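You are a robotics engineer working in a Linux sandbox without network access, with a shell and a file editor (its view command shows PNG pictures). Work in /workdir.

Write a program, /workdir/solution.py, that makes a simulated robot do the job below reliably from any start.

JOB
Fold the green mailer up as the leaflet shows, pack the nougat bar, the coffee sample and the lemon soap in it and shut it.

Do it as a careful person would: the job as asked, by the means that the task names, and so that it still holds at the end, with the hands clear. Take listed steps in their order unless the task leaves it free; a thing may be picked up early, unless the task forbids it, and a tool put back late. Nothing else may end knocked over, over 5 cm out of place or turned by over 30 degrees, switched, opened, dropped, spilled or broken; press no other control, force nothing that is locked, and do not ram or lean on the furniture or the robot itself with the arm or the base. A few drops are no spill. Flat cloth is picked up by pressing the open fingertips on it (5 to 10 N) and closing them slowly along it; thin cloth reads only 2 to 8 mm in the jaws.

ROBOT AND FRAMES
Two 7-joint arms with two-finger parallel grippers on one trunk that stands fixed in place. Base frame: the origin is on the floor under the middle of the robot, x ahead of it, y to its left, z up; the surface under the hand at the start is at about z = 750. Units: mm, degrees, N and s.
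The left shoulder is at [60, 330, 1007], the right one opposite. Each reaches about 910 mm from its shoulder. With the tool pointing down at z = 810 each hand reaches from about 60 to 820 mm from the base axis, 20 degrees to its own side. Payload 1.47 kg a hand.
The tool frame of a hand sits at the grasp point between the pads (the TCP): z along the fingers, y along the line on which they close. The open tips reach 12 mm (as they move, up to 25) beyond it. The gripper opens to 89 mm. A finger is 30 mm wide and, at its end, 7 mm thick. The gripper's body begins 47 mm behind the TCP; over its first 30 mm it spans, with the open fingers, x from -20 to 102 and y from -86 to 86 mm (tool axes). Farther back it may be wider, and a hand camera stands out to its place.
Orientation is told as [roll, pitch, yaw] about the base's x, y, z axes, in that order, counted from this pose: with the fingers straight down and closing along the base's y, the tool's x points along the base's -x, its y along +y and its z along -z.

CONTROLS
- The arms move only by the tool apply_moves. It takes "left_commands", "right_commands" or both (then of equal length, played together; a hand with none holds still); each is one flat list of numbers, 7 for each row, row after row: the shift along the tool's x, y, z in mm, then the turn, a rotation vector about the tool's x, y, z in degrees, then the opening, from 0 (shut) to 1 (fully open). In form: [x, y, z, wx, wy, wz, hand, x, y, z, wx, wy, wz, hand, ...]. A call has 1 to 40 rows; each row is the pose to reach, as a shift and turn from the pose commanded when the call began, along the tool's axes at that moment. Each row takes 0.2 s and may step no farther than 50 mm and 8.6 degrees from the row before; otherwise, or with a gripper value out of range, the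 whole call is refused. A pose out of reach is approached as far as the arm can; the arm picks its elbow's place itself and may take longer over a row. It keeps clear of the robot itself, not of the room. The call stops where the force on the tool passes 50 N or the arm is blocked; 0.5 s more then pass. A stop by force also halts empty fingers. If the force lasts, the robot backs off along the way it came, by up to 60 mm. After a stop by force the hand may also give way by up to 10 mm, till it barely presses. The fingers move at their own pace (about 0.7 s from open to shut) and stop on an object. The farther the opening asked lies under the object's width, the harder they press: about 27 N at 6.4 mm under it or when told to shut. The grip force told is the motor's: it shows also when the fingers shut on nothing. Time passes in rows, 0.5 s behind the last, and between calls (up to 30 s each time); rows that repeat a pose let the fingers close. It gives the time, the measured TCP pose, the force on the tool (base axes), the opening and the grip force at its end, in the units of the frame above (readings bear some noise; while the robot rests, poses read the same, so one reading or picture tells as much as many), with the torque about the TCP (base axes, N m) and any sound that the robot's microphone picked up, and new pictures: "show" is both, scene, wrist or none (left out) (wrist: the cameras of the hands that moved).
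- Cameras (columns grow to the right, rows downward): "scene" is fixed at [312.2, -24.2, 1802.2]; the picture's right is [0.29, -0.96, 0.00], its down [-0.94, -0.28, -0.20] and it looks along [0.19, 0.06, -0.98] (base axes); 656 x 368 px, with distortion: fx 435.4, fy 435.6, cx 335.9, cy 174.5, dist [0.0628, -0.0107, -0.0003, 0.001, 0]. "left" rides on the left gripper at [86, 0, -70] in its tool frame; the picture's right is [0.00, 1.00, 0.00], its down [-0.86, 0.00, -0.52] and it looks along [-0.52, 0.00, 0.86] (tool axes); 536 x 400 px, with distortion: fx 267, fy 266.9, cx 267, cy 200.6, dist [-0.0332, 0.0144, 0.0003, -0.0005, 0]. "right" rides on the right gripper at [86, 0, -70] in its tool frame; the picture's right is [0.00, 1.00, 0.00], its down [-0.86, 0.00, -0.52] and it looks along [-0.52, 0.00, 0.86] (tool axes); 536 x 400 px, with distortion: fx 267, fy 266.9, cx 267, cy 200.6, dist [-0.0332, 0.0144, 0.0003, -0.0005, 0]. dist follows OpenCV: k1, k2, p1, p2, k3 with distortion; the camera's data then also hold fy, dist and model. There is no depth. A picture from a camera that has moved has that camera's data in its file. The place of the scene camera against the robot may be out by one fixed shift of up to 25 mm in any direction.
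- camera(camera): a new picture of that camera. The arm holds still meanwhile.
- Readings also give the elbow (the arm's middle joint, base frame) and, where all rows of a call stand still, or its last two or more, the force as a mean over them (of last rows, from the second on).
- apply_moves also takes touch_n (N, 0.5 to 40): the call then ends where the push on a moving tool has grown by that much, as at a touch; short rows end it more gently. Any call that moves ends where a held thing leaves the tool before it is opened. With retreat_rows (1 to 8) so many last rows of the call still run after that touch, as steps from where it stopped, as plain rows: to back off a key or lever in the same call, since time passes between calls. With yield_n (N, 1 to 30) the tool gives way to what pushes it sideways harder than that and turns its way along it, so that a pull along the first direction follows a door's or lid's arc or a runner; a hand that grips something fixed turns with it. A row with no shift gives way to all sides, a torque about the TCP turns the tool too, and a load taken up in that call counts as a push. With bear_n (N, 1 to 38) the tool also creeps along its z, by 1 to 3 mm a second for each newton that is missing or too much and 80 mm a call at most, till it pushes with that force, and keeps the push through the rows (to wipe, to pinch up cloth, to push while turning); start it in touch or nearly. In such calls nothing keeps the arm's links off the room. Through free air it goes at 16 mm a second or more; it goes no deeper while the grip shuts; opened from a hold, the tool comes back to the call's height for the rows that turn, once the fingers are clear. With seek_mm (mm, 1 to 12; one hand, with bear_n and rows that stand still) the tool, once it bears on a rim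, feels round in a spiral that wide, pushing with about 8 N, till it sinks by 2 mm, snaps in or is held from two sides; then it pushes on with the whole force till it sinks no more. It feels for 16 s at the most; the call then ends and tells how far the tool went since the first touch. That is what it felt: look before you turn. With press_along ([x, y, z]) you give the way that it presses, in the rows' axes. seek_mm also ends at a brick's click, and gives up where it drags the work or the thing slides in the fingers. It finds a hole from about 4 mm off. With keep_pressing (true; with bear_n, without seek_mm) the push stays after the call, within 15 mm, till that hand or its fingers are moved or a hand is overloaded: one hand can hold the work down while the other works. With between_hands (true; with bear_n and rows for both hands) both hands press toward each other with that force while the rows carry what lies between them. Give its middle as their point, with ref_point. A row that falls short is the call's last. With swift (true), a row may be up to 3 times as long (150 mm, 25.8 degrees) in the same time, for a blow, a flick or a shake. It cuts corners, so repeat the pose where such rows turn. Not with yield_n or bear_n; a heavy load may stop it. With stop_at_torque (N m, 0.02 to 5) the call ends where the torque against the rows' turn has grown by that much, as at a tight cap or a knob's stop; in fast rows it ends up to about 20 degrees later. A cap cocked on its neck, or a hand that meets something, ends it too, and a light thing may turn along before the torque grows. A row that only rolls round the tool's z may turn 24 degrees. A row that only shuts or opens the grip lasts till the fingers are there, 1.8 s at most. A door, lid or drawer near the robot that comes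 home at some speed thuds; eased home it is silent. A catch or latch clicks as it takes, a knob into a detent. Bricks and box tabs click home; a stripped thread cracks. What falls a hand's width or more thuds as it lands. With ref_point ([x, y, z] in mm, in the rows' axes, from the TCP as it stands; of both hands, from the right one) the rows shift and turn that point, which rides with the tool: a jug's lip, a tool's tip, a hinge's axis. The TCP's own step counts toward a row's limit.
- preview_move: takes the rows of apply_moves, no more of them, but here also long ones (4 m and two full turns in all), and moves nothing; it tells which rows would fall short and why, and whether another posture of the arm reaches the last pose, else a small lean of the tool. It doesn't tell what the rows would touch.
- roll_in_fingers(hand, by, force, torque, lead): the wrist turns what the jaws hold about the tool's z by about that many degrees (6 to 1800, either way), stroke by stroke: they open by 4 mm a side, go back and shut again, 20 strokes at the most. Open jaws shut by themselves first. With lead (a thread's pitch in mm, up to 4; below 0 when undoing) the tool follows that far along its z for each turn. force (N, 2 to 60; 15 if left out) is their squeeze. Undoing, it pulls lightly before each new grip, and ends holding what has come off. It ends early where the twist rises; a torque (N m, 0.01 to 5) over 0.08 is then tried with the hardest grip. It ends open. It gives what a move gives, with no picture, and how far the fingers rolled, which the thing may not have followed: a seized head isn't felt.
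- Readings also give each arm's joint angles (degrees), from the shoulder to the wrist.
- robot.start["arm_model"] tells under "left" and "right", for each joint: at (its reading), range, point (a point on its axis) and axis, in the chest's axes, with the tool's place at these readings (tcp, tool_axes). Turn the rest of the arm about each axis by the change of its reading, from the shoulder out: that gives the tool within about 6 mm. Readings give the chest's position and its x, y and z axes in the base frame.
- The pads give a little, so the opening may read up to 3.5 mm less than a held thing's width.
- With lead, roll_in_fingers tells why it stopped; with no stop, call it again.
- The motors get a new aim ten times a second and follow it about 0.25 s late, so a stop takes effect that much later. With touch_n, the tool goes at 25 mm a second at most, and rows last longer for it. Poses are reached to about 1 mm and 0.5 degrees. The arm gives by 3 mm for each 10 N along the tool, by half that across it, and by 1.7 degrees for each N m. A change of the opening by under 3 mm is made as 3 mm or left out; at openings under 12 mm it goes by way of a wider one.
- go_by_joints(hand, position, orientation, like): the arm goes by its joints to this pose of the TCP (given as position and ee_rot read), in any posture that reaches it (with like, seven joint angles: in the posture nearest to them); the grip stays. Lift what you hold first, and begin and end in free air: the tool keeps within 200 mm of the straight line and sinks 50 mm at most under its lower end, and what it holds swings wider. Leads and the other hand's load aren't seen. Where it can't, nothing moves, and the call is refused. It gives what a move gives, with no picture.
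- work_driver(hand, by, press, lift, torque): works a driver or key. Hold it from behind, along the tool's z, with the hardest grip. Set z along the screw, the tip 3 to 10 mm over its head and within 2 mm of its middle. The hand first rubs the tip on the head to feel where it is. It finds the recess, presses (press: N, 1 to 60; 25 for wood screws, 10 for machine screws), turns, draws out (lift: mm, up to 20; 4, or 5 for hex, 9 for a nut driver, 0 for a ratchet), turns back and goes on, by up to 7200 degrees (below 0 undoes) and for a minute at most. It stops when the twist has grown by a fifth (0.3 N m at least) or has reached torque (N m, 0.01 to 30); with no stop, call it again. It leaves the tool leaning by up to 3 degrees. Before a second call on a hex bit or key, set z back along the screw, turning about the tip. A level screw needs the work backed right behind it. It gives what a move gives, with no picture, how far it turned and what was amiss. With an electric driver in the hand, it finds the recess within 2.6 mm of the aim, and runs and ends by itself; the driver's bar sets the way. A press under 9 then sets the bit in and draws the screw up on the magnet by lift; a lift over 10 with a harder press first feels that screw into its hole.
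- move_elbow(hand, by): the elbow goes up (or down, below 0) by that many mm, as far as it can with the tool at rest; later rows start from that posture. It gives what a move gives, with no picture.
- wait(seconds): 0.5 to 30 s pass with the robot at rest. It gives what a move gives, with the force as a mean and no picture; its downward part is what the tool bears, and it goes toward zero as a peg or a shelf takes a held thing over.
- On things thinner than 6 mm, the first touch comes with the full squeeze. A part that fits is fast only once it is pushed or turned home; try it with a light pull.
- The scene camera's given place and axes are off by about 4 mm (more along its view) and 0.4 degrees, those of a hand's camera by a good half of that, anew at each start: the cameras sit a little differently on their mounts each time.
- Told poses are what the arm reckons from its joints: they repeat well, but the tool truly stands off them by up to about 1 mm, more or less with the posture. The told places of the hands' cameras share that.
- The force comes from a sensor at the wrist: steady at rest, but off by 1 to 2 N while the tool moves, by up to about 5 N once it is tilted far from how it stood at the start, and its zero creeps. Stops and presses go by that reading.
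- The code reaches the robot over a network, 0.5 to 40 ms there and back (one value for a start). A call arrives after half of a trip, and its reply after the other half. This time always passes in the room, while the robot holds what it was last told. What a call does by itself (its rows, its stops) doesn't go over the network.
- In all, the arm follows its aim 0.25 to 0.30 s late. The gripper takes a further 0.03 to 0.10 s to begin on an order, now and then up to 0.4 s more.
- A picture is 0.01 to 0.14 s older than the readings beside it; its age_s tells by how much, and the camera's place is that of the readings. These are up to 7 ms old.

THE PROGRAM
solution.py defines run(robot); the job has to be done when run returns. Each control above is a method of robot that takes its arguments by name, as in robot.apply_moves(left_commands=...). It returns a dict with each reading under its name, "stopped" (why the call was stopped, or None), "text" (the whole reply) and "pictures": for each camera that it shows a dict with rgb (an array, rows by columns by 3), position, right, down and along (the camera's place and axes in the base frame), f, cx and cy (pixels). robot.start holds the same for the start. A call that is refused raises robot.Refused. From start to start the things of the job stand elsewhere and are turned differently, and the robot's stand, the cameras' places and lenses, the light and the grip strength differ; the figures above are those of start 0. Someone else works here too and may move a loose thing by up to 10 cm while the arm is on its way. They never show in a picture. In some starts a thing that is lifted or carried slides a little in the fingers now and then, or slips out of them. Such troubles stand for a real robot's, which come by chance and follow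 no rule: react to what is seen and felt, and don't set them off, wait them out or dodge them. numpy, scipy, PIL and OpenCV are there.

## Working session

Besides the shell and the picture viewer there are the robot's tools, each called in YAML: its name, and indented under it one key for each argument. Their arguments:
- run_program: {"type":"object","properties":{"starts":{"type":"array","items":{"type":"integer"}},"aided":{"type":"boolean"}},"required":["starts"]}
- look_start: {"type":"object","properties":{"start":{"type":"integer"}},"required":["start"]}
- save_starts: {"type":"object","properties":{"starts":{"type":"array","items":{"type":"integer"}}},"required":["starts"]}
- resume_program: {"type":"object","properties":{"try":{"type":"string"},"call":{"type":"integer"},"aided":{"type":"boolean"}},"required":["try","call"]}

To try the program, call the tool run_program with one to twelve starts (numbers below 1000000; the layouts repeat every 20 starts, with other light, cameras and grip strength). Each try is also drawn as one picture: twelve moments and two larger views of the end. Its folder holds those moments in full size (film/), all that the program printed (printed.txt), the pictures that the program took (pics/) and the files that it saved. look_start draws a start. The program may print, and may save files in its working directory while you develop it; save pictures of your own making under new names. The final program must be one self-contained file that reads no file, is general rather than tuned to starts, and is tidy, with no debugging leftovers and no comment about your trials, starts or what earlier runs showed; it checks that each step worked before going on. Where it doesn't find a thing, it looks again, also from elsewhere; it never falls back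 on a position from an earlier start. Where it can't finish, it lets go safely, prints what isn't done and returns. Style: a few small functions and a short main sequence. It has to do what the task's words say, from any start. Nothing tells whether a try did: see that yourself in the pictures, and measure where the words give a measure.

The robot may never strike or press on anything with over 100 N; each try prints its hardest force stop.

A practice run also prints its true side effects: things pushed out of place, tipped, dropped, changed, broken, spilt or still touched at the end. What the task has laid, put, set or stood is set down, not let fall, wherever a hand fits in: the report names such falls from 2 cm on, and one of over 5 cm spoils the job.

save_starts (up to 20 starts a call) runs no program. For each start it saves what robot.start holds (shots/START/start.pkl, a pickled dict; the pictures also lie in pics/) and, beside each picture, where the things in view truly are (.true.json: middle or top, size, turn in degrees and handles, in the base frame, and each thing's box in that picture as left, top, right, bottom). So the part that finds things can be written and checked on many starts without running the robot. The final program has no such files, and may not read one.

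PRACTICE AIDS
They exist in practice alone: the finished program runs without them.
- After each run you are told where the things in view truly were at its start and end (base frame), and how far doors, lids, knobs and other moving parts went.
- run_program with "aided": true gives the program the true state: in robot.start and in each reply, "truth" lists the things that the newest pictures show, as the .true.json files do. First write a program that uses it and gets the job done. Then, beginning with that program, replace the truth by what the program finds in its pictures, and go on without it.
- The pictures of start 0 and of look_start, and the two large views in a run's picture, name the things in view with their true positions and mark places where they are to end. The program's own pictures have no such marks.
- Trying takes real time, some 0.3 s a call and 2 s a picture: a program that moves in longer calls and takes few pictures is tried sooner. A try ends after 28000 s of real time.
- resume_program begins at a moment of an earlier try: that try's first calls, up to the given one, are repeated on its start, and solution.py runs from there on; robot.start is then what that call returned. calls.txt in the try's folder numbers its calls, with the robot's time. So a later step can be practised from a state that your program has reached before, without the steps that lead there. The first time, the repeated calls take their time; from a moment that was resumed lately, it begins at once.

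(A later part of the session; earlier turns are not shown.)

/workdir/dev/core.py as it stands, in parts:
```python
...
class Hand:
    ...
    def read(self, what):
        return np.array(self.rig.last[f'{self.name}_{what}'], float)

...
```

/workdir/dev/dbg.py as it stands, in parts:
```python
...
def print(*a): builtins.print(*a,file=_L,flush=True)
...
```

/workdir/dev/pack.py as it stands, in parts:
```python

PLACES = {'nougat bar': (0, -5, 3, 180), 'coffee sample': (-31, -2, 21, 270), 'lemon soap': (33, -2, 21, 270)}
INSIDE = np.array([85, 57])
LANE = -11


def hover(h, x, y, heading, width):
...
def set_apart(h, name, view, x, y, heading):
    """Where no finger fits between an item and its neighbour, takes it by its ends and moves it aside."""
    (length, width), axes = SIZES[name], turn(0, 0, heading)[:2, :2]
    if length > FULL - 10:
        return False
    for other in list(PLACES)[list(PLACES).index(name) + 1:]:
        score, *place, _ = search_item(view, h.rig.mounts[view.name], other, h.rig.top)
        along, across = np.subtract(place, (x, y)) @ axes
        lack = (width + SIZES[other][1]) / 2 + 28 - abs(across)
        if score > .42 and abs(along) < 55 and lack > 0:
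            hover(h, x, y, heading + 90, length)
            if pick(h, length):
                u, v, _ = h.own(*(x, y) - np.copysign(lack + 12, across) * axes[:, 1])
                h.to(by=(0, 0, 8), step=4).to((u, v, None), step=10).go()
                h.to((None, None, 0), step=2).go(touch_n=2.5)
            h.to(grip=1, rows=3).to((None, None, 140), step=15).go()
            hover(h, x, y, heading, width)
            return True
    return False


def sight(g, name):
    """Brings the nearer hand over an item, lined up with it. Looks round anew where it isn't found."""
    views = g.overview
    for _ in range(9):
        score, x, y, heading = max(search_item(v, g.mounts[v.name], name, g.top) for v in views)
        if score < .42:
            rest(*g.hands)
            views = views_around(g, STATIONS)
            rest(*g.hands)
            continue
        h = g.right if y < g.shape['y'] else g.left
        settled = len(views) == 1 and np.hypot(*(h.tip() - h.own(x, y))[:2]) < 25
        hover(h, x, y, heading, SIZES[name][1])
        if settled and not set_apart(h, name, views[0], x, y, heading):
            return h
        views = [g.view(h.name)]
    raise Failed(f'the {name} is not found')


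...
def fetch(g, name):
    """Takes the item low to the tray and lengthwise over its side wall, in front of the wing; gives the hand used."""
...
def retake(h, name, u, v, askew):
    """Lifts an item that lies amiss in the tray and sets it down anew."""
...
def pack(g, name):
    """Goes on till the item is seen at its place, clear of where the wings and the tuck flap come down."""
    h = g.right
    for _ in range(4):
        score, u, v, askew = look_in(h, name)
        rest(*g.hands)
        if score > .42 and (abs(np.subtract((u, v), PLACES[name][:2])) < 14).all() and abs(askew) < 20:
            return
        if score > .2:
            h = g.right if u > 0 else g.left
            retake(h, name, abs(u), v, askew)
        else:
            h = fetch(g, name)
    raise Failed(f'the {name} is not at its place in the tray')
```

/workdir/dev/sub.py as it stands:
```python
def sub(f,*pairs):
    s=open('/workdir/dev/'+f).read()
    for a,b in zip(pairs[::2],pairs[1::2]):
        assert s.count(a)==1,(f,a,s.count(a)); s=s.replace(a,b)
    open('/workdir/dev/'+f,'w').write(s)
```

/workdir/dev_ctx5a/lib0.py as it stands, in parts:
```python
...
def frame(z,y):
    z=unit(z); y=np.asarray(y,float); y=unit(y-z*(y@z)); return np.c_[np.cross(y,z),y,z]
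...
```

```bash
cd /workdir/dev; python3 - <<'E'
from sub import sub
sub('pack.py',"""        if score > .42 and (abs(np.subtract((u, v), PLACES[name][:2])) < 14).all() and abs(askew) < 20:
            return
        if score > .2:
            h = g.right if u > 0 else g.left
            retake(h, name, abs(u), v, askew)
        else:
            h = fetch(g, name)
""","""        if score < .3:
            h = fetch(g, name)
        elif (abs(np.subtract((u, v), PLACES[name][:2])) < 14).all() and abs(askew) < 20:
            return
        else:
            h = g.right if u > 0 else g.left
            retake(h, name, abs(u), v, askew)
""","if score > .42 and abs(along)","if score > FOUND and abs(along)","if score < .42:","if score < FOUND:",
"PLACES = {","# Where each item goes, in u, v, z and cam: the bar along the floor, the other two across it.\nPLACES = {",
"INSIDE = np.array([85, 57])\nLANE = -11\n","INSIDE = np.array([85, 57])\nLANE = -11  # the v at which a hand passes in front of the wings\nFOUND = .42\n")
s=open('core.py').read()
open('core.py','w').write('''"""Folds the green mailer, packs the nougat bar, the coffee sample and the lemon soap in it and shuts it.

The hand cameras fit a model of the hinged blank before and after each fold; all moves are made in the mailer's frame.
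"""
'''+s)
E
cd ..; dev/F; wc -l dev/{core,see,prim,lid,flow,pack,main}.py; grep -c '^$' solution.py; python3 - <<'E'
import ast,re
s=open('/workdir/solution.py').read(); t=ast.parse(s)
names=[n.name for n in ast.walk(t) if isinstance(n,(ast.FunctionDef,ast.ClassDef))]+[x.id for n in t.body if isinstance(n,ast.Assign) for tt in n.targets for x in ast.walk(tt) if isinstance(x,ast.Name)]
print([n for n in names if len(re.findall(r'\b'+n+r'\b',s))<2], len(names), max(map(len,s.split('\n'))))
print([l for l in s.split('\n') if '#' in l or 'print' in l or 'open(' in l])
E
cp solution.py dev/final_v2.py.txt
```

```text
  204 dev/core.py
  218 dev/see.py
  189 dev/prim.py
   79 dev/lid.py
  259 dev/flow.py
  137 dev/pack.py
   45 dev/main.py
 1131 total
214
['run'] 141 140
['NOSE, HEEL = (15, 0), (-15, 0)  # the edges of the fingertips toward and away from the camera', '# Where each item goes, in u, v, z and cam: the bar along the floor, the other two across it.', 'LANE = -11  # the v at which a hand passes in front of the wings', "        print(f'The {name} is out of the fingers too soon.')", "            print(f'{step.__name__}: {trouble}')", "        print(f'The job is not done: {trouble}')"]
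```

run_program:
  starts: [110,111,112,113,114,115,116,117,118,119]

```text
start 110: the program ran to its end; ended at 981 s after 387 calls; force stops 1, the hardest at 50 N; side effects: none; picture: runs/098_start110/film.png
truly, at the start (base frame, mm): green mailer middle [368.0, -86.0, 751.0], turned -95.0 degrees; nougat bar middle [516.0, 357.0, 767.0], turned -24.0 degrees; green mailer inside top [372.0, -86.0, 753.0], turned -95.0 degrees; coffee sample middle [415.0, -406.0, 767.0], turned -64.0 degrees; lemon soap middle [495.0, -360.0, 767.0], turned -55.0 degrees; green mailer left back ear middle [465.0, 22.0, 751.0], turned to 0.0 degrees (shut 90.0, open 0.0); green mailer left inner wall middle [385.0, 100.0, 751.0], turned to 0.0 degrees (shut 90.0, open 0.0); green mailer right back ear middle [443.0, -210.0, 751.0], turned to 0.0 degrees (shut 90.0, open 0.0); right sample board middle [454.0, -383.0, 754.0], turned -60.0 degrees; green mailer left wall top middle [382.0, 68.0, 751.0], turned to 0.0 degrees (shut 90.0, open 0.0); green mailer right inner wall middle [350.0, -272.0, 751.0], turned to 0.0 degrees (shut 90.0, open 0.0); green mailer right wall top middle [353.0, -240.0, 751.0], turned to 0.0 degrees (shut 90.0, open 0.0); green mailer left outer wall middle [379.0, 36.0, 751.0], turned to -0.0 degrees (shut 90.0, open 0.0); green mailer left lid wing middle [552.0, 1.0, 751.0], turned to 0.0 degrees (shut 90.0, open 0.0); green mailer right lid wing middle [533.0, -205.0, 751.0], turned to 0.0 degrees (shut 90.0, open 0.0); green mailer right outer wall middle [356.0, -208.0, 751.0], turned to -0.0 degrees (shut 90.0, open 0.0)
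truly, at the end (base frame, mm): green mailer middle [402.0, 0.0, 751.0], turned -90.0 degrees; green mailer left wall top middle [402.0, 91.0, 810.0], turned to 87.2 degrees (shut 90.0, open 0.0); green mailer right wall top middle [402.0, -90.0, 809.0], turned to 91.5 degrees (shut 90.0, open 0.0); right sample board middle [455.0, -383.0, 754.0], turned -60.0 degrees; left sample board middle [517.0, 357.0, 754.0], turned -27.0 degrees; green mailer left outer wall middle [402.0, 94.0, 781.0], turned to 89.5 degrees (shut 90.0, open 0.0); green mailer right outer wall middle [402.0, -93.0, 781.0], turned to 89.5 degrees (shut 90.0, open 0.0); green mailer left lid wing middle [401.0, 79.0, 788.0], turned to 98.2 degrees (shut 90.0, open 0.0); green mailer right lid wing middle [401.0, -79.0, 788.0], turned to 96.5 degrees (shut 90.0, open 0.0); green mailer left inner wall middle [402.0, 87.0, 781.0], turned to 92.1 degrees (shut 90.0, open 0.0); green mailer right inner wall middle [402.0, -86.0, 781.0], turned to 87.8 degrees (shut 90.0, open 0.0); green mailer lid middle [402.0, 0.0, 809.0], turned to 89.1 degrees (shut 90.0, open 0.0); green mailer back wall middle [460.0, 0.0, 781.0], turned to 91.2 degrees (shut 90.0, open 0.0); green mailer tuck flap middle [345.0, 1.0, 783.0], turned to 90.5 degrees (shut 90.0, open 0.0); green mailer front wall middle [342.0, 1.0, 780.0], turned to 89.2 degrees (shut 90.0, open 0.0)
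truly, parts that move: green mailer left back ear turns from 90 (shut) to 0 (open) degrees: 0 at the start, -78.3 to 156.3 on the way, 89.5 at the end; green mailer left inner wall turns from 90 (shut) to 0 (open) degrees: 0 at the start, 0 to 121.3 on the way, 92.1 at the end; green mailer right back ear turns from 90 (shut) to 0 (open) degrees: 0 at the start, -78.3 to 154.2 on the way, 89.5 at the end; green mailer left wall top turns from 90 (shut) to 0 (open) degrees: 0 at the start, 0 to 90 on the way, 87.2 at the end; green mailer right inner wall turns from 90 (shut) to 0 (open) degrees: 0 at the start, 0 to 106 on the way, 87.8 at the end; green mailer right wall top turns from 90 (shut) to 0 (open) degrees: 0 at the start, 0 to 98.3 on the way, 91.5 at the end; green mailer left outer wall turns from 90 (shut) to 0 (open) degrees: -0 at the start, -0 to 90.5 on the way, 89.5 at the end; green mailer left lid wing turns from 90 (shut) to 0 (open) degrees: 0 at the start, -0.6 to 168.4 on the way, 98.2 at the end
fold_side: stopped in row 5 (left hand): the force on the tool passed its limit at 50 N (the readings are from after the stop); the commanded pose is now the measured one

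start 111: the program ran to its end; ended at 1120 s after 452 calls; force stops 2, the hardest at 50 N; side effects: none; picture: runs/098_start111/film.png
truly, at the start (base frame, mm): green mailer middle [530.0, 62.0, 751.0], turned -101.0 degrees; nougat bar middle [632.0, 489.0, 767.0], turned -69.0 degrees; green mailer inside top [534.0, 61.0, 753.0], turned -101.0 degrees; coffee sample middle [618.0, -163.0, 767.0], turned 155.0 degrees; lemon soap middle [584.0, -248.0, 767.0], turned 164.0 degrees; green mailer right inner wall middle [495.0, -122.0, 751.0], turned to 0.0 degrees (shut 90.0, open 0.0); green mailer right wall top middle [501.0, -90.0, 751.0], turned to 0.0 degrees (shut 90.0, open 0.0); green mailer right outer wall middle [507.0, -59.0, 751.0], turned to -0.0 degrees (shut 90.0, open 0.0); green mailer right front ear middle [423.0, -36.0, 751.0], turned to -0.0 degrees (shut 90.0, open 0.0); green mailer right back ear middle [593.0, -69.0, 751.0], turned to 0.0 degrees (shut 90.0, open 0.0); right sample board middle [602.0, -205.0, 754.0], turned 159.0 degrees; green mailer front wall middle [444.0, 78.0, 751.0], turned to 0.0 degrees (shut 90.0, open 0.0); green mailer back wall middle [617.0, 45.0, 751.0], turned to -0.0 degrees (shut 90.0, open 0.0); green mailer right lid wing middle [683.0, -73.0, 751.0], turned to 0.0 degrees (shut 90.0, open 0.0); green mailer left front ear middle [467.0, 192.0, 751.0], turned to -0.0 degrees (shut 90.0, open 0.0); green mailer left outer wall middle [553.0, 182.0, 751.0], turned to -0.0 degrees (shut 90.0, open 0.0)
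truly, at the end (base frame, mm): green mailer middle [436.0, -4.0, 751.0], turned -90.0 degrees; green mailer right wall top middle [436.0, -94.0, 810.0], turned to 88.0 degrees (shut 90.0, open 0.0); green mailer left wall top middle [435.0, 86.0, 810.0], turned to 84.5 degrees (shut 90.0, open 0.0); green mailer right outer wall middle [436.0, -98.0, 781.0], turned to 89.5 degrees (shut 90.0, open 0.0); green mailer right lid wing middle [435.0, -84.0, 788.0], turned to 97.3 degrees (shut 90.0, open 0.0); green mailer right inner wall middle [436.0, -91.0, 781.0], turned to 91.3 degrees (shut 90.0, open 0.0); green mailer left outer wall middle [435.0, 89.0, 781.0], turned to 89.5 degrees (shut 90.0, open 0.0); green mailer left lid wing middle [435.0, 74.0, 788.0], turned to 99.6 degrees (shut 90.0, open 0.0); green mailer left inner wall middle [435.0, 82.0, 782.0], turned to 94.8 degrees (shut 90.0, open 0.0); right sample board middle [603.0, -205.0, 754.0], turned 159.0 degrees; green mailer lid middle [436.0, -4.0, 809.0], turned to 89.1 degrees (shut 90.0, open 0.0); green mailer tuck flap middle [379.0, -4.0, 784.0], turned to 90.4 degrees (shut 90.0, open 0.0); green mailer back wall middle [494.0, -4.0, 781.0], turned to 91.0 degrees (shut 90.0, open 0.0); green mailer front wall middle [376.0, -4.0, 780.0], turned to 89.3 degrees (shut 90.0, open 0.0); left sample board middle [634.0, 490.0, 754.0], turned -71.0 degrees
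truly, parts that move: green mailer right inner wall turns from 90 (shut) to 0 (open) degrees: 0 at the start, 0 to 122.7 on the way, 91.3 at the end; green mailer right wall top turns from 90 (shut) to 0 (open) degrees: 0 at the start, 0 to 91.1 on the way, 88 at the end; green mailer right outer wall turns from 90 (shut) to 0 (open) degrees: -0 at the start, -0 to 90.5 on the way, 89.5 at the end; green mailer right front ear turns from 90 (shut) to 0 (open) degrees: -0 at the start, -77.9 to 158.8 on the way, 89.5 at the end; green mailer right back ear turns from 90 (shut) to 0 (open) degrees: 0 at the start, -78.7 to 154.3 on the way, 89.5 at the end; green mailer front wall turns from 90 (shut) to 0 (open) degrees: 0 at the start, 0 to 161.7 on the way, 89.3 at the end; green mailer back wall turns from 90 (shut) to 0 (open) degrees: -0 at the start, -0 to 163 on the way, 91 at the end; green mailer right lid wing turns from 90 (shut) to 0 (open) degrees: 0 at the start, 0 to 167.1 on the way, 97.3 at the end
fold_side: stopped in row 5 (left hand): the force on the tool passed its limit at 50 N (the readings are from after the stop); the commanded pose is now the measured one
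fold_side: the right wall has not clicked home

start 112: the program ran to its end; ended at 941 s after 375 calls; force stops 0; side effects: none; picture: runs/098_start112/film.png
truly, at the start (base frame, mm): green mailer middle [519.0, 157.0, 751.0], turned -70.0 degrees; nougat bar middle [562.0, 483.0, 767.0], turned 119.0 degrees; green mailer inside top [522.0, 159.0, 753.0], turned -70.0 degrees; coffee sample middle [708.0, -210.0, 767.0], turned 78.0 degrees; lemon soap middle [617.0, -197.0, 767.0], turned 87.0 degrees; green mailer right front ear middle [478.0, 18.0, 751.0], turned to -0.0 degrees (shut 90.0, open 0.0); green mailer right inner wall middle [583.0, -18.0, 751.0], turned to 0.0 degrees (shut 90.0, open 0.0); green mailer right wall top middle [572.0, 12.0, 751.0], turned to 0.0 degrees (shut 90.0, open 0.0); green mailer right outer wall middle [561.0, 42.0, 751.0], turned to -0.0 degrees (shut 90.0, open 0.0); green mailer front wall middle [436.0, 127.0, 751.0], turned to 0.0 degrees (shut 90.0, open 0.0); right sample board middle [664.0, -203.0, 754.0], turned 82.0 degrees; green mailer left front ear middle [397.0, 236.0, 751.0], turned to -0.0 degrees (shut 90.0, open 0.0); green mailer right back ear middle [640.0, 79.0, 751.0], turned to 0.0 degrees (shut 90.0, open 0.0); green mailer left outer wall middle [476.0, 272.0, 751.0], turned to -0.0 degrees (shut 90.0, open 0.0); green mailer left wall top middle [465.0, 303.0, 751.0], turned to 0.0 degrees (shut 90.0, open 0.0); green mailer left inner wall middle [454.0, 332.0, 751.0], turned to 0.0 degrees (shut 90.0, open 0.0)
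truly, at the end (base frame, mm): green mailer middle [434.0, 2.0, 751.0], turned -90.0 degrees; green mailer left wall top middle [434.0, 92.0, 810.0], turned to 86.6 degrees (shut 90.0, open 0.0); green mailer right wall top middle [433.0, -88.0, 810.0], turned to 85.2 degrees (shut 90.0, open 0.0); green mailer left outer wall middle [434.0, 95.0, 781.0], turned to 89.5 degrees (shut 90.0, open 0.0); green mailer right outer wall middle [433.0, -92.0, 781.0], turned to 89.5 degrees (shut 90.0, open 0.0); green mailer left lid wing middle [433.0, 82.0, 788.0], turned to 95.9 degrees (shut 90.0, open 0.0); green mailer right lid wing middle [433.0, -78.0, 788.0], turned to 95.9 degrees (shut 90.0, open 0.0); green mailer left inner wall middle [434.0, 88.0, 781.0], turned to 92.7 degrees (shut 90.0, open 0.0); green mailer right inner wall middle [434.0, -85.0, 782.0], turned to 94.1 degrees (shut 90.0, open 0.0); green mailer lid middle [434.0, 2.0, 809.0], turned to 88.9 degrees (shut 90.0, open 0.0); right sample board middle [664.0, -203.0, 754.0], turned 82.0 degrees; green mailer tuck flap middle [377.0, 2.0, 784.0], turned to 90.7 degrees (shut 90.0, open 0.0); green mailer back wall middle [492.0, 2.0, 781.0], turned to 91.2 degrees (shut 90.0, open 0.0); left sample board middle [565.0, 484.0, 754.0], turned 116.0 degrees; green mailer front wall middle [374.0, 2.0, 780.0], turned to 89.2 degrees (shut 90.0, open 0.0)
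truly, parts that move: green mailer right front ear turns from 90 (shut) to 0 (open) degrees: -0 at the start, -77 to 156.7 on the way, 89.5 at the end; green mailer right inner wall turns from 90 (shut) to 0 (open) degrees: 0 at the start, 0 to 121.3 on the way, 94.1 at the end; green mailer right wall top turns from 90 (shut) to 0 (open) degrees: 0 at the start, 0 to 90.7 on the way, 85.2 at the end; green mailer right outer wall turns from 90 (shut) to 0 (open) degrees: -0 at the start, -0.1 to 90.5 on the way, 89.5 at the end; green mailer front wall turns from 90 (shut) to 0 (open) degrees: 0 at the start, 0 to 161.6 on the way, 89.2 at the end; green mailer left front ear turns from 90 (shut) to 0 (open) degrees: -0 at the start, -77 to 156.3 on the way, 89.5 at the end; green mailer right back ear turns from 90 (shut) to 0 (open) degrees: 0 at the start, -78.8 to 157.7 on the way, 89.5 at the end; green mailer left outer wall turns from 90 (shut) to 0 (open) degrees: -0 at the start, -0 to 90.6 on the way, 89.5 at the end

start 113: the program ran to its end; ended at 993 s after 390 calls; force stops 1, the hardest at 50 N; side effects: none; picture: runs/098_start113/film.png
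truly, at the start (base frame, mm): green mailer middle [397.0, 216.0, 751.0], turned -66.0 degrees; nougat bar middle [567.0, 599.0, 767.0], turned 162.0 degrees; green mailer inside top [400.0, 217.0, 753.0], turned -66.0 degrees; coffee sample middle [479.0, -133.0, 767.0], turned 122.0 degrees; lemon soap middle [405.0, -188.0, 767.0], turned 131.0 degrees; green mailer right inner wall middle [473.0, 45.0, 751.0], turned to 0.0 degrees (shut 90.0, open 0.0); green mailer right wall top middle [460.0, 74.0, 751.0], turned to 0.0 degrees (shut 90.0, open 0.0); green mailer right outer wall middle [447.0, 104.0, 751.0], turned to -0.0 degrees (shut 90.0, open 0.0); green mailer right front ear middle [365.0, 74.0, 751.0], turned to -0.0 degrees (shut 90.0, open 0.0); right sample board middle [443.0, -160.0, 754.0], turned 126.0 degrees; green mailer right back ear middle [523.0, 145.0, 751.0], turned to 0.0 degrees (shut 90.0, open 0.0); green mailer left back ear middle [429.0, 357.0, 751.0], turned to 0.0 degrees (shut 90.0, open 0.0); green mailer left outer wall middle [347.0, 328.0, 751.0], turned to -0.0 degrees (shut 90.0, open 0.0); green mailer left wall top middle [334.0, 357.0, 751.0], turned to 0.0 degrees (shut 90.0, open 0.0); green mailer back wall middle [477.0, 252.0, 751.0], turned to -0.0 degrees (shut 90.0, open 0.0); green mailer left inner wall middle [321.0, 386.0, 751.0], turned to 0.0 degrees (shut 90.0, open 0.0)
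truly, at the end (base frame, mm): green mailer left wall top middle [401.0, 162.0, 810.0], turned to 88.1 degrees (shut 90.0, open 0.0); green mailer left outer wall middle [401.0, 165.0, 781.0], turned to 89.5 degrees (shut 90.0, open 0.0); green mailer left lid wing middle [400.0, 150.0, 788.0], turned to 98.2 degrees (shut 90.0, open 0.0); green mailer left inner wall middle [401.0, 158.0, 781.0], turned to 91.2 degrees (shut 90.0, open 0.0); right sample board middle [440.0, -162.0, 754.0], turned 126.0 degrees; green mailer lid middle [400.0, 71.0, 809.0], turned to 89.1 degrees (shut 90.0, open 0.0); green mailer right wall top middle [397.0, -19.0, 810.0], turned to 86.2 degrees (shut 90.0, open 0.0); green mailer back wall middle [458.0, 70.0, 781.0], turned to 91.2 degrees (shut 90.0, open 0.0); green mailer tuck flap middle [343.0, 73.0, 783.0], turned to 90.5 degrees (shut 90.0, open 0.0); green mailer front wall middle [340.0, 73.0, 780.0], turned to 89.1 degrees (shut 90.0, open 0.0); green mailer right outer wall middle [397.0, -22.0, 781.0], turned to 89.5 degrees (shut 90.0, open 0.0); green mailer right inner wall middle [398.0, -15.0, 781.0], turned to 93.0 degrees (shut 90.0, open 0.0); green mailer right lid wing middle [397.0, -8.0, 788.0], turned to 95.9 degrees (shut 90.0, open 0.0); mailer leaflet middle [783.0, 200.0, 883.0], turned -90.0 degrees; left sample board middle [568.0, 599.0, 754.0], turned 159.0 degrees
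truly, parts that move: green mailer right inner wall turns from 90 (shut) to 0 (open) degrees: 0 at the start, 0 to 121.7 on the way, 93 at the end; green mailer right wall top turns from 90 (shut) to 0 (open) degrees: 0 at the start, 0 to 90.9 on the way, 86.2 at the end; green mailer right outer wall turns from 90 (shut) to 0 (open) degrees: -0 at the start, -0 to 90.5 on the way, 89.5 at the end; green mailer right front ear turns from 90 (shut) to 0 (open) degrees: -0 at the start, -77.4 to 155 on the way, 89.5 at the end; green mailer right back ear turns from 90 (shut) to 0 (open) degrees: 0 at the start, -78.1 to 157 on the way, 89.5 at the end; green mailer left back ear turns from 90 (shut) to 0 (open) degrees: 0 at the start, -78.1 to 156.7 on the way, 89.5 at the end; green mailer left outer wall turns from 90 (shut) to 0 (open) degrees: -0 at the start, -0 to 90.6 on the way, 89.5 at the end; green mailer left wall top turns from 90 (shut) to 0 (open) degrees: 0 at the start, 0 to 91.5 on the way, 88.1 at the end
fold_side: stopped in row 5 (left hand): the force on the tool passed its limit at 50 N (the readings are from after the stop); the commanded pose is now the measured one

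start 114: the program ran to its end; ended at 938 s after 371 calls; force stops 0; side effects: none; picture: runs/098_start114/film.png
truly, at the start (base frame, mm): green mailer middle [477.0, 40.0, 751.0], turned -70.0 degrees; nougat bar middle [505.0, 400.0, 767.0], turned -87.0 degrees; green mailer inside top [481.0, 42.0, 753.0], turned -70.0 degrees; coffee sample middle [601.0, -349.0, 767.0], turned -64.0 degrees; lemon soap middle [681.0, -304.0, 767.0], turned -55.0 degrees; green mailer right front ear middle [435.0, -98.0, 751.0], turned to -0.0 degrees (shut 90.0, open 0.0); green mailer left front ear middle [356.0, 120.0, 751.0], turned to -0.0 degrees (shut 90.0, open 0.0); green mailer left outer wall middle [436.0, 155.0, 751.0], turned to -0.0 degrees (shut 90.0, open 0.0); green mailer left wall top middle [425.0, 186.0, 751.0], turned to 0.0 degrees (shut 90.0, open 0.0); green mailer right inner wall middle [541.0, -135.0, 751.0], turned to 0.0 degrees (shut 90.0, open 0.0); green mailer left inner wall middle [414.0, 216.0, 751.0], turned to 0.0 degrees (shut 90.0, open 0.0); green mailer right wall top middle [530.0, -105.0, 751.0], turned to 0.0 degrees (shut 90.0, open 0.0); green mailer front wall middle [395.0, 10.0, 751.0], turned to 0.0 degrees (shut 90.0, open 0.0); green mailer right outer wall middle [519.0, -75.0, 751.0], turned to -0.0 degrees (shut 90.0, open 0.0); green mailer left back ear middle [519.0, 179.0, 751.0], turned to 0.0 degrees (shut 90.0, open 0.0); green mailer back wall middle [560.0, 70.0, 751.0], turned to -0.0 degrees (shut 90.0, open 0.0)
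truly, at the end (base frame, mm): green mailer middle [401.0, 0.0, 751.0], turned -91.0 degrees; green mailer right wall top middle [400.0, -90.0, 810.0], turned to 84.5 degrees (shut 90.0, open 0.0); green mailer left wall top middle [402.0, 90.0, 810.0], turned to 87.7 degrees (shut 90.0, open 0.0); green mailer right outer wall middle [399.0, -94.0, 781.0], turned to 89.5 degrees (shut 90.0, open 0.0); green mailer left outer wall middle [402.0, 94.0, 781.0], turned to 89.5 degrees (shut 90.0, open 0.0); green mailer right lid wing middle [399.0, -80.0, 787.0], turned to 96.6 degrees (shut 90.0, open 0.0); green mailer right inner wall middle [400.0, -86.0, 782.0], turned to 94.8 degrees (shut 90.0, open 0.0); green mailer left lid wing middle [401.0, 80.0, 787.0], turned to 96.5 degrees (shut 90.0, open 0.0); green mailer left inner wall middle [402.0, 86.0, 781.0], turned to 91.6 degrees (shut 90.0, open 0.0); left sample board middle [505.0, 400.0, 754.0], turned -90.0 degrees; right sample board middle [641.0, -327.0, 754.0], turned -60.0 degrees; green mailer lid middle [401.0, 0.0, 808.0], turned to 89.9 degrees (shut 90.0, open 0.0); green mailer back wall middle [459.0, -1.0, 781.0], turned to 91.2 degrees (shut 90.0, open 0.0); green mailer tuck flap middle [344.0, 1.0, 782.0], turned to 89.7 degrees (shut 90.0, open 0.0); green mailer front wall middle [341.0, 1.0, 780.0], turned to 89.1 degrees (shut 90.0, open 0.0)
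truly, parts that move: green mailer right front ear turns from 90 (shut) to 0 (open) degrees: -0 at the start, -77.8 to 155.5 on the way, 89.5 at the end; green mailer left front ear turns from 90 (shut) to 0 (open) degrees: -0 at the start, -77.8 to 159.2 on the way, 89.5 at the end; green mailer left outer wall turns from 90 (shut) to 0 (open) degrees: -0 at the start, -0 to 90.5 on the way, 89.5 at the end; green mailer left wall top turns from 90 (shut) to 0 (open) degrees: 0 at the start, 0 to 91.1 on the way, 87.7 at the end; green mailer right inner wall turns from 90 (shut) to 0 (open) degrees: 0 at the start, 0 to 137.5 on the way, 94.8 at the end; green mailer left inner wall turns from 90 (shut) to 0 (open) degrees: 0 at the start, 0 to 122.5 on the way, 91.6 at the end; green mailer right wall top turns from 90 (shut) to 0 (open) degrees: 0 at the start, 0 to 90 on the way, 84.5 at the end; green mailer front wall turns from 90 (shut) to 0 (open) degrees: 0 at the start, 0 to 161.8 on the way, 89.1 at the end

start 115: the program ran to its end; ended at 1628 s after 660 calls; force stops 0; side effects: none; picture: runs/098_start115/film.png
truly, at the start (base frame, mm): green mailer middle [402.0, -50.0, 751.0], turned 20.0 degrees; nougat bar middle [509.0, 295.0, 767.0], turned -108.0 degrees; green mailer inside top [400.0, -46.0, 753.0], turned 20.0 degrees; coffee sample middle [440.0, -307.0, 767.0], turned -155.0 degrees; lemon soap middle [485.0, -388.0, 767.0], turned -146.0 degrees; green mailer back wall middle [371.0, 33.0, 751.0], turned to -0.0 degrees (shut 90.0, open 0.0); green mailer lid middle [341.0, 114.0, 751.0], turned to -0.0 degrees (shut 90.0, open 0.0); green mailer right back ear middle [480.0, 72.0, 751.0], turned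 to 0.0 degrees (shut 90.0, open 0.0); green mailer right lid wing middle [437.0, 151.0, 751.0], turned to 0.0 degrees (shut 90.0, open 0.0); right sample board middle [462.0, -347.0, 754.0], turned -151.0 degrees; green mailer left front ear middle [323.0, -171.0, 751.0], turned to -0.0 degrees (shut 90.0, open 0.0); green mailer left back ear middle [263.0, -9.0, 751.0], turned to 0.0 degrees (shut 90.0, open 0.0); green mailer right outer wall middle [517.0, -7.0, 751.0], turned to -0.0 degrees (shut 90.0, open 0.0); green mailer left lid wing middle [244.0, 79.0, 751.0], turned to 0.0 degrees (shut 90.0, open 0.0); green mailer tuck flap middle [312.0, 191.0, 751.0], turned to -0.0 degrees (shut 90.0, open 0.0); green mailer front wall middle [432.0, -132.0, 751.0], turned to 0.0 degrees (shut 90.0, open 0.0)
truly, at the end (base frame, mm): green mailer middle [400.0, 1.0, 751.0], turned -90.0 degrees; nougat bar middle [395.0, 3.0, 762.0], turned -89.0 degrees; green mailer inside top [404.0, 1.0, 753.0], turned -90.0 degrees; coffee sample middle [398.0, 33.0, 780.0], turned 1.0 degrees; lemon soap middle [400.0, -32.0, 780.0], turned 1.0 degrees; green mailer left lid wing middle [478.0, 80.0, 869.0], turned to 98.5 degrees (shut 90.0, open 0.0); green mailer right lid wing middle [478.0, -78.0, 869.0], turned to 98.5 degrees (shut 90.0, open 0.0); green mailer right wall top middle [401.0, -90.0, 810.0], turned to 85.5 degrees (shut 90.0, open 0.0); green mailer left wall top middle [400.0, 91.0, 810.0], turned to 88.1 degrees (shut 90.0, open 0.0); left sample board middle [510.0, 295.0, 754.0], turned -111.0 degrees; right sample board middle [463.0, -347.0, 754.0], turned -151.0 degrees; green mailer tuck flap middle [518.0, 1.0, 925.0], turned to 59.6 degrees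 (shut 90.0, open 0.0); green mailer right outer wall middle [401.0, -93.0, 781.0], turned to 89.5 degrees (shut 90.0, open 0.0); green mailer left outer wall middle [400.0, 94.0, 781.0], turned to 89.5 degrees (shut 90.0, open 0.0); green mailer right back ear middle [434.0, -89.0, 780.0], turned to 89.5 degrees (shut 90.0, open 0.0); green mailer right inner wall middle [401.0, -86.0, 782.0], turned to 93.7 degrees (shut 90.0, open 0.0)
truly, parts that move: green mailer back wall turns from 90 (shut) to 0 (open) degrees: -0 at the start, -0.1 to 162.9 on the way, 89.3 at the end; green mailer lid turns from 90 (shut) to 0 (open) degrees: -0 at the start, -71.6 to 7.6 on the way, -35.7 at the end; green mailer right back ear turns from 90 (shut) to 0 (open) degrees: 0 at the start, -78.3 to 154.4 on the way, 89.5 at the end; green mailer right lid wing turns from 90 (shut) to 0 (open) degrees: 0 at the start, 0 to 169 on the way, 98.5 at the end; green mailer left front ear turns from 90 (shut) to 0 (open) degrees: -0 at the start, -77.3 to 155.1 on the way, 89.5 at the end; green mailer left back ear turns from 90 (shut) to 0 (open) degrees: 0 at the start, -78.3 to 159.5 on the way, 89.5 at the end; green mailer right outer wall turns from 90 (shut) to 0 (open) degrees: -0 at the start, -0.1 to 90.5 on the way, 89.5 at the end; green mailer left lid wing turns from 90 (shut) to 0 (open) degrees: 0 at the start, 0 to 168.8 on the way, 98.5 at the end
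The coffee sample is out of the fingers too soon.
pack: the lemon soap is not at its place in the tray
pack: the lemon soap is not at its place in the tray
pack: the lemon soap is not at its place in the tray
pack: the lemon soap is not at its place in the tray
The job is not done: the lemon soap is not at its place in the tray

start 116: the program ran to its end; ended at 921 s after 366 calls; force stops 0; side effects: none; picture: runs/098_start116/film.png
truly, at the start (base frame, mm): green mailer middle [387.0, 22.0, 751.0], turned -85.0 degrees; nougat bar middle [530.0, 375.0, 767.0], turned -58.0 degrees; green mailer inside top [391.0, 22.0, 753.0], turned -85.0 degrees; coffee sample middle [548.0, -289.0, 767.0], turned -152.0 degrees; lemon soap middle [596.0, -367.0, 767.0], turned -143.0 degrees; green mailer left back ear middle [464.0, 145.0, 751.0], turned to 0.0 degrees (shut 90.0, open 0.0); green mailer left outer wall middle [377.0, 144.0, 751.0], turned to -0.0 degrees (shut 90.0, open 0.0); green mailer left wall top middle [374.0, 176.0, 751.0], turned to 0.0 degrees (shut 90.0, open 0.0); green mailer back wall middle [475.0, 29.0, 751.0], turned to -0.0 degrees (shut 90.0, open 0.0); green mailer left lid wing middle [554.0, 140.0, 751.0], turned to 0.0 degrees (shut 90.0, open 0.0); green mailer left inner wall middle [371.0, 208.0, 751.0], turned to 0.0 degrees (shut 90.0, open 0.0); green mailer right inner wall middle [403.0, -164.0, 751.0], turned to 0.0 degrees (shut 90.0, open 0.0); green mailer lid middle [561.0, 37.0, 751.0], turned to -0.0 degrees (shut 90.0, open 0.0); green mailer right wall top middle [401.0, -133.0, 751.0], turned to 0.0 degrees (shut 90.0, open 0.0); green mailer left front ear middle [291.0, 130.0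, 751.0], turned to -0.0 degrees (shut 90.0, open 0.0); green mailer right outer wall middle [398.0, -100.0, 751.0], turned to -0.0 degrees (shut 90.0, open 0.0)
truly, at the end (base frame, mm): green mailer right wall top middle [400.0, -92.0, 810.0], turned to 86.6 degrees (shut 90.0, open 0.0); green mailer left wall top middle [402.0, 88.0, 810.0], turned to 85.2 degrees (shut 90.0, open 0.0); green mailer right outer wall middle [400.0, -95.0, 781.0], turned to 89.5 degrees (shut 90.0, open 0.0); green mailer left outer wall middle [402.0, 92.0, 781.0], turned to 89.5 degrees (shut 90.0, open 0.0); left sample board middle [531.0, 375.0, 754.0], turned -61.0 degrees; green mailer right lid wing middle [399.0, -81.0, 788.0], turned to 98.7 degrees (shut 90.0, open 0.0); green mailer right inner wall middle [400.0, -88.0, 781.0], turned to 92.7 degrees (shut 90.0, open 0.0); green mailer left lid wing middle [401.0, 78.0, 788.0], turned to 97.2 degrees (shut 90.0, open 0.0); right sample board middle [572.0, -327.0, 754.0], turned -149.0 degrees; green mailer left inner wall middle [402.0, 85.0, 782.0], turned to 94.0 degrees (shut 90.0, open 0.0); green mailer lid middle [401.0, -2.0, 809.0], turned to 89.1 degrees (shut 90.0, open 0.0); green mailer back wall middle [459.0, -2.0, 781.0], turned to 91.2 degrees (shut 90.0, open 0.0); green mailer tuck flap middle [345.0, -1.0, 783.0], turned to 90.4 degrees (shut 90.0, open 0.0); green mailer front wall middle [342.0, -1.0, 780.0], turned to 89.2 degrees (shut 90.0, open 0.0); mailer leaflet middle [768.0, 65.0, 883.0], turned -87.0 degrees
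truly, parts that move: green mailer left back ear turns from 90 (shut) to 0 (open) degrees: 0 at the start, -78.2 to 158.7 on the way, 89.5 at the end; green mailer left outer wall turns from 90 (shut) to 0 (open) degrees: -0 at the start, -0 to 90.5 on the way, 89.5 at the end; green mailer left wall top turns from 90 (shut) to 0 (open) degrees: 0 at the start, 0 to 90.5 on the way, 85.2 at the end; green mailer back wall turns from 90 (shut) to 0 (open) degrees: -0 at the start, -0 to 162.8 on the way, 91.2 at the end; green mailer left lid wing turns from 90 (shut) to 0 (open) degrees: 0 at the start, -0.7 to 166.7 on the way, 97.2 at the end; green mailer left inner wall turns from 90 (shut) to 0 (open) degrees: 0 at the start, 0 to 121.9 on the way, 94 at the end; green mailer right inner wall turns from 90 (shut) to 0 (open) degrees: 0 at the start, 0 to 136 on the way, 92.7 at the end; green mailer lid turns from 90 (shut) to 0 (open) degrees: -0 at the start, -69.9 to 89.2 on the way, 89.1 at the end

start 117: the program ran to its end; ended at 920 s after 369 calls; force stops 0; side effects: none; picture: runs/098_start117/film.png
truly, at the start (base frame, mm): green mailer middle [427.0, 79.0, 751.0], turned -109.0 degrees; nougat bar middle [591.0, 457.0, 767.0], turned 106.0 degrees; green mailer inside top [431.0, 77.0, 753.0], turned -109.0 degrees; coffee sample middle [428.0, -224.0, 767.0], turned -98.0 degrees; lemon soap middle [519.0, -231.0, 767.0], turned -89.0 degrees; green mailer left inner wall middle [489.0, 255.0, 751.0], turned to 0.0 degrees (shut 90.0, open 0.0); green mailer left wall top middle [479.0, 225.0, 751.0], turned to 0.0 degrees (shut 90.0, open 0.0); green mailer left outer wall middle [468.0, 194.0, 751.0], turned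 to -0.0 degrees (shut 90.0, open 0.0); green mailer left front ear middle [384.0, 217.0, 751.0], turned to -0.0 degrees (shut 90.0, open 0.0); green mailer right back ear middle [470.0, -60.0, 751.0], turned to 0.0 degrees (shut 90.0, open 0.0); green mailer left back ear middle [548.0, 159.0, 751.0], turned to 0.0 degrees (shut 90.0, open 0.0); green mailer right lid wing middle [558.0, -77.0, 751.0], turned to 0.0 degrees (shut 90.0, open 0.0); right sample board middle [472.0, -227.0, 754.0], turned -94.0 degrees; green mailer right wall top middle [375.0, -67.0, 751.0], turned to 0.0 degrees (shut 90.0, open 0.0); green mailer right inner wall middle [365.0, -97.0, 751.0], turned to 0.0 degrees (shut 90.0, open 0.0); green mailer right outer wall middle [386.0, -37.0, 751.0], turned to -0.0 degrees (shut 90.0, open 0.0)
truly, at the end (base frame, mm): green mailer middle [401.0, 1.0, 751.0], turned -90.0 degrees; right sample board middle [473.0, -227.0, 754.0], turned -94.0 degrees; green mailer left wall top middle [401.0, 91.0, 810.0], turned to 86.4 degrees (shut 90.0, open 0.0); green mailer right wall top middle [400.0, -89.0, 810.0], turned to 85.3 degrees (shut 90.0, open 0.0); green mailer left outer wall middle [402.0, 94.0, 781.0], turned to 89.5 degrees (shut 90.0, open 0.0); green mailer right outer wall middle [400.0, -93.0, 781.0], turned to 89.5 degrees (shut 90.0, open 0.0); green mailer left lid wing middle [401.0, 81.0, 788.0], turned to 96.2 degrees (shut 90.0, open 0.0); green mailer right lid wing middle [400.0, -78.0, 789.0], turned to 99.2 degrees (shut 90.0, open 0.0); green mailer right inner wall middle [401.0, -86.0, 782.0], turned to 94.0 degrees (shut 90.0, open 0.0); green mailer lid middle [401.0, 1.0, 810.0], turned to 88.8 degrees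 (shut 90.0, open 0.0); left sample board middle [591.0, 457.0, 754.0], turned 103.0 degrees; green mailer back wall middle [459.0, 1.0, 781.0], turned to 91.1 degrees (shut 90.0, open 0.0); green mailer tuck flap middle [345.0, 1.0, 784.0], turned to 90.8 degrees (shut 90.0, open 0.0); green mailer front wall middle [342.0, 1.0, 780.0], turned to 89.3 degrees (shut 90.0, open 0.0)
truly, parts that move: green mailer left inner wall turns from 90 (shut) to 0 (open) degrees: 0 at the start, 0 to 135.8 on the way, 92.9 at the end; green mailer left wall top turns from 90 (shut) to 0 (open) degrees: 0 at the start, 0 to 90 on the way, 86.4 at the end; green mailer left outer wall turns from 90 (shut) to 0 (open) degrees: -0 at the start, -0 to 90.6 on the way, 89.5 at the end; green mailer left front ear turns from 90 (shut) to 0 (open) degrees: -0 at the start, -78.2 to 158.1 on the way, 89.5 at the end; green mailer right back ear turns from 90 (shut) to 0 (open) degrees: 0 at the start, -78.4 to 155.9 on the way, 89.5 at the end; green mailer left back ear turns from 90 (shut) to 0 (open) degrees: 0 at the start, -78.4 to 153.9 on the way, 89.5 at the end; green mailer right lid wing turns from 90 (shut) to 0 (open) degrees: 0 at the start, 0 to 170.2 on the way, 99.2 at the end; green mailer right wall top turns from 90 (shut) to 0 (open) degrees: 0 at the start, 0 to 90.6 on the way, 85.3 at the end

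start 118: the program ran to its end; ended at 950 s after 369 calls; force stops 0; side effects: none; picture: runs/098_start118/film.png
truly, at the start (base frame, mm): green mailer middle [384.0, 72.0, 751.0], turned -83.0 degrees; nougat bar middle [564.0, 410.0, 767.0], turned 18.0 degrees; green mailer inside top [388.0, 72.0, 753.0], turned -83.0 degrees; coffee sample middle [507.0, -224.0, 767.0], turned -103.0 degrees; lemon soap middle [598.0, -238.0, 767.0], turned -94.0 degrees; green mailer right inner wall middle [407.0, -114.0, 751.0], turned to 0.0 degrees (shut 90.0, open 0.0); green mailer right wall top middle [403.0, -82.0, 751.0], turned to 0.0 degrees (shut 90.0, open 0.0); green mailer right outer wall middle [399.0, -50.0, 751.0], turned to -0.0 degrees (shut 90.0, open 0.0); green mailer right back ear middle [484.0, -33.0, 751.0], turned to 0.0 degrees (shut 90.0, open 0.0); right sample board middle [551.0, -231.0, 754.0], turned -99.0 degrees; green mailer left wall top middle [366.0, 225.0, 751.0], turned to 0.0 degrees (shut 90.0, open 0.0); green mailer left outer wall middle [370.0, 193.0, 751.0], turned to -0.0 degrees (shut 90.0, open 0.0); green mailer right front ear middle [312.0, -54.0, 751.0], turned to -0.0 degrees (shut 90.0, open 0.0); green mailer left back ear middle [457.0, 197.0, 751.0], turned to 0.0 degrees (shut 90.0, open 0.0); green mailer left inner wall middle [362.0, 257.0, 751.0], turned to 0.0 degrees (shut 90.0, open 0.0); green mailer right lid wing middle [571.0, -10.0, 751.0], turned to 0.0 degrees (shut 90.0, open 0.0)
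truly, at the end (base frame, mm): green mailer left wall top middle [402.0, 93.0, 810.0], turned to 86.0 degrees (shut 90.0, open 0.0); green mailer right wall top middle [402.0, -87.0, 810.0], turned to 84.5 degrees (shut 90.0, open 0.0); right sample board middle [552.0, -231.0, 754.0], turned -99.0 degrees; green mailer left outer wall middle [402.0, 96.0, 781.0], turned to 89.5 degrees (shut 90.0, open 0.0); green mailer left lid wing middle [402.0, 82.0, 788.0], turned to 98.4 degrees (shut 90.0, open 0.0); green mailer right outer wall middle [402.0, -91.0, 781.0], turned to 89.5 degrees (shut 90.0, open 0.0); green mailer left inner wall middle [402.0, 89.0, 781.0], turned to 93.3 degrees (shut 90.0, open 0.0); green mailer right lid wing middle [402.0, -77.0, 788.0], turned to 96.8 degrees (shut 90.0, open 0.0); green mailer right inner wall middle [402.0, -83.0, 782.0], turned to 94.7 degrees (shut 90.0, open 0.0); left sample board middle [565.0, 410.0, 754.0], turned 15.0 degrees; green mailer lid middle [403.0, 3.0, 809.0], turned to 89.5 degrees (shut 90.0, open 0.0); green mailer back wall middle [461.0, 3.0, 781.0], turned to 91.1 degrees (shut 90.0, open 0.0); green mailer tuck flap middle [346.0, 3.0, 783.0], turned to 90.1 degrees (shut 90.0, open 0.0); green mailer front wall middle [343.0, 3.0, 780.0], turned to 89.3 degrees (shut 90.0, open 0.0); mailer leaflet middle [775.0, 124.0, 883.0], turned -88.0 degrees
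truly, parts that move: green mailer right inner wall turns from 90 (shut) to 0 (open) degrees: 0 at the start, 0 to 124 on the way, 94.7 at the end; green mailer right wall top turns from 90 (shut) to 0 (open) degrees: 0 at the start, 0 to 90.3 on the way, 84.5 at the end; green mailer right outer wall turns from 90 (shut) to 0 (open) degrees: -0 at the start, -0 to 90.5 on the way, 89.5 at the end; green mailer right back ear turns from 90 (shut) to 0 (open) degrees: 0 at the start, -78 to 158.1 on the way, 89.5 at the end; green mailer left wall top turns from 90 (shut) to 0 (open) degrees: 0 at the start, 0 to 89.7 on the way, 86 at the end; green mailer left outer wall turns from 90 (shut) to 0 (open) degrees: -0 at the start, -0 to 90.6 on the way, 89.5 at the end; green mailer right front ear turns from 90 (shut) to 0 (open) degrees: -0 at the start, -77.5 to 156.3 on the way, 89.5 at the end; green mailer left back ear turns from 90 (shut) to 0 (open) degrees: 0 at the start, -78 to 156.4 on the way, 89.5 at the end

start 119: the program ran to its end; ended at 1072 s after 422 calls; force stops 0; side effects: none; picture: runs/098_start119/film.png
truly, at the start (base frame, mm): green mailer middle [435.0, 9.0, 751.0], turned -84.0 degrees; nougat bar middle [524.0, 352.0, 767.0], turned 99.0 degrees; green mailer inside top [439.0, 10.0, 753.0], turned -84.0 degrees; coffee sample middle [514.0, -423.0, 767.0], turned 5.0 degrees; lemon soap middle [499.0, -332.0, 767.0], turned 14.0 degrees; green mailer left outer wall middle [421.0, 131.0, 751.0], turned to -0.0 degrees (shut 90.0, open 0.0); green mailer left back ear middle [508.0, 134.0, 751.0], turned to 0.0 degrees (shut 90.0, open 0.0); green mailer left wall top middle [418.0, 163.0, 751.0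], turned to 0.0 degrees (shut 90.0, open 0.0); green mailer right inner wall middle [455.0, -176.0, 751.0], turned to 0.0 degrees (shut 90.0, open 0.0); green mailer left inner wall middle [414.0, 195.0, 751.0], turned to 0.0 degrees (shut 90.0, open 0.0); green mailer right wall top middle [452.0, -144.0, 751.0], turned to 0.0 degrees (shut 90.0, open 0.0); green mailer back wall middle [522.0, 19.0, 751.0], turned to -0.0 degrees (shut 90.0, open 0.0); green mailer left front ear middle [336.0, 115.0, 751.0], turned to -0.0 degrees (shut 90.0, open 0.0); green mailer right outer wall middle [448.0, -112.0, 751.0], turned to -0.0 degrees (shut 90.0, open 0.0); green mailer right front ear middle [361.0, -115.0, 751.0], turned to -0.0 degrees (shut 90.0, open 0.0); green mailer front wall middle [348.0, 0.0, 751.0], turned to 0.0 degrees (shut 90.0, open 0.0)
truly, at the end (base frame, mm): green mailer middle [400.0, -2.0, 751.0], turned -90.0 degrees; green mailer right wall top middle [401.0, -93.0, 810.0], turned to 87.2 degrees (shut 90.0, open 0.0); green mailer left wall top middle [400.0, 88.0, 810.0], turned to 83.2 degrees (shut 90.0, open 0.0); left sample board middle [524.0, 352.0, 754.0], turned 96.0 degrees; right sample board middle [507.0, -379.0, 754.0], turned 9.0 degrees; green mailer right outer wall middle [401.0, -96.0, 781.0], turned to 89.5 degrees (shut 90.0, open 0.0); green mailer right lid wing middle [400.0, -82.0, 787.0], turned to 96.6 degrees (shut 90.0, open 0.0); green mailer left outer wall middle [400.0, 91.0, 781.0], turned to 89.6 degrees (shut 90.0, open 0.0); green mailer right inner wall middle [401.0, -89.0, 781.0], turned to 92.1 degrees (shut 90.0, open 0.0); green mailer left lid wing middle [399.0, 77.0, 787.0], turned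 to 96.6 degrees (shut 90.0, open 0.0); green mailer left inner wall middle [400.0, 84.0, 782.0], turned to 96.1 degrees (shut 90.0, open 0.0); green mailer lid middle [401.0, -2.0, 809.0], turned to 89.6 degrees (shut 90.0, open 0.0); green mailer back wall middle [459.0, -2.0, 781.0], turned to 91.2 degrees (shut 90.0, open 0.0); green mailer tuck flap middle [344.0, -3.0, 782.0], turned to 90.0 degrees (shut 90.0, open 0.0); green mailer front wall middle [341.0, -3.0, 780.0], turned to 89.2 degrees (shut 90.0, open 0.0)
truly, parts that move: green mailer left outer wall turns from 90 (shut) to 0 (open) degrees: -0 at the start, -0 to 90.5 on the way, 89.6 at the end; green mailer left back ear turns from 90 (shut) to 0 (open) degrees: 0 at the start, -78.8 to 157.1 on the way, 89.5 at the end; green mailer left wall top turns from 90 (shut) to 0 (open) degrees: 0 at the start, 0 to 90.3 on the way, 83.2 at the end; green mailer right inner wall turns from 90 (shut) to 0 (open) degrees: 0 at the start, 0 to 115.3 on the way, 92.1 at the end; green mailer left inner wall turns from 90 (shut) to 0 (open) degrees: 0 at the start, 0 to 133.8 on the way, 96.1 at the end; green mailer right wall top turns from 90 (shut) to 0 (open) degrees: 0 at the start, 0 to 91.8 on the way, 87.2 at the end; green mailer back wall turns from 90 (shut) to 0 (open) degrees: -0 at the start, -0 to 163.1 on the way, 91.2 at the end; green mailer left front ear turns from 90 (shut) to 0 (open) degrees: -0 at the start, -75.4 to 156.8 on the way, 89.5 at the end
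The nougat bar is out of the fingers too soon.
The lemon soap is out of the fingers too soon.
```

```bash
cd /workdir; ls runs/098_start115/pics | tail -8; for s in 110 111 113; do echo == $s; grep -n -i "stop\|50 N" runs/098_start$s/calls.txt | head -5 | cut -c1-160; done; sed -n 100,104p runs/098_start110/calls.txt; cat dev/t23.py | head -30
```

```text
695_right.json
695_right.png
700_right.json
700_right.png
710_left.json
710_left.png
711_right.json
711_right.png
== 110
== 111
== 113
100 230.0 s apply_moves
101 230.0 s camera
102 238.9 s apply_moves
103 240.3 s apply_moves
104 244.0 s apply_moves
"""in-tray pictures of dev runs: (run, item just packed, view, shape, mounts)"""
import sys,glob,pickle,json; sys.path.insert(0,'/workdir')
from solution import *
def tray_views(pats=('runs/07[89]*','runs/080*','runs/083*','runs/085*')):
    for r in sorted(sum((glob.glob(p) for p in pats),[])):
        S=sorted(glob.glob(r+'/st_*.pkl'),key=lambda f:float(f.split('_')[-1][:-4]))
        if not S or 'not in the tray' in open(r+'/log.txt').read(): continue
        i,d,T=pickle.load(open(S[-1],'rb')); out=[]
        if i!=12: continue
        for j in sorted(glob.glob(r+'/pics/*.json'),key=lambda f:int(f.split('/')[-1].split('_')[0])):
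            c=json.load(open(j)); p=np.array(c['position'])
            if abs(p[1]-d['shape']['y'])<15 and abs(p[0]-d['shape']['x']+106)<10 and p[2]<1000:
                c['rgb']=cv2.imread(j[:-4]+'png')[...,::-1].copy(); out.append((j.split('_')[-1][:-5],c))
        if len(out)==3: yield r,out,d['shape'],d['mounts']
def inside(s):
    return (abs((GRID-[s['x'],s['y']])@turn(0,0,s['heading']-90)[:2,:2])<(62,38)).all(2)
if __name__=='__main__':
    ims=[]
    for r,out,s,M in tray_views():
        V=[View(*o) for o in out]; o=r[5:].ljust(13)
        for name,z in(('nougat bar',12),('coffee sample',30),('lemon soap',30)):
            o+=f' {name[0]}:'+' '.join(f'{search_item(v,M[v.name],name,inside(s),z)[0]:5.2f}' for v in V)
        print(o)
        ims.append(np.hstack([np.hstack([np.uint8((v.rgb*1.8).clip(0,255)),np.uint8(np.dstack([v.masks['nougat bar'],v.masks['coffee sample'],v.masks['coffee sample']])*255)]).reshape(400,2,536,3)[90:220,:,180:360].reshape(130,360,3) for v in V[:2]]))
    n=len(ims)//4; cv2.imwrite('v/a.png',np.hstack([np.vstack(ims[:12:2]),np.vstack(ims[1:12:2])])[...,::-1])
```

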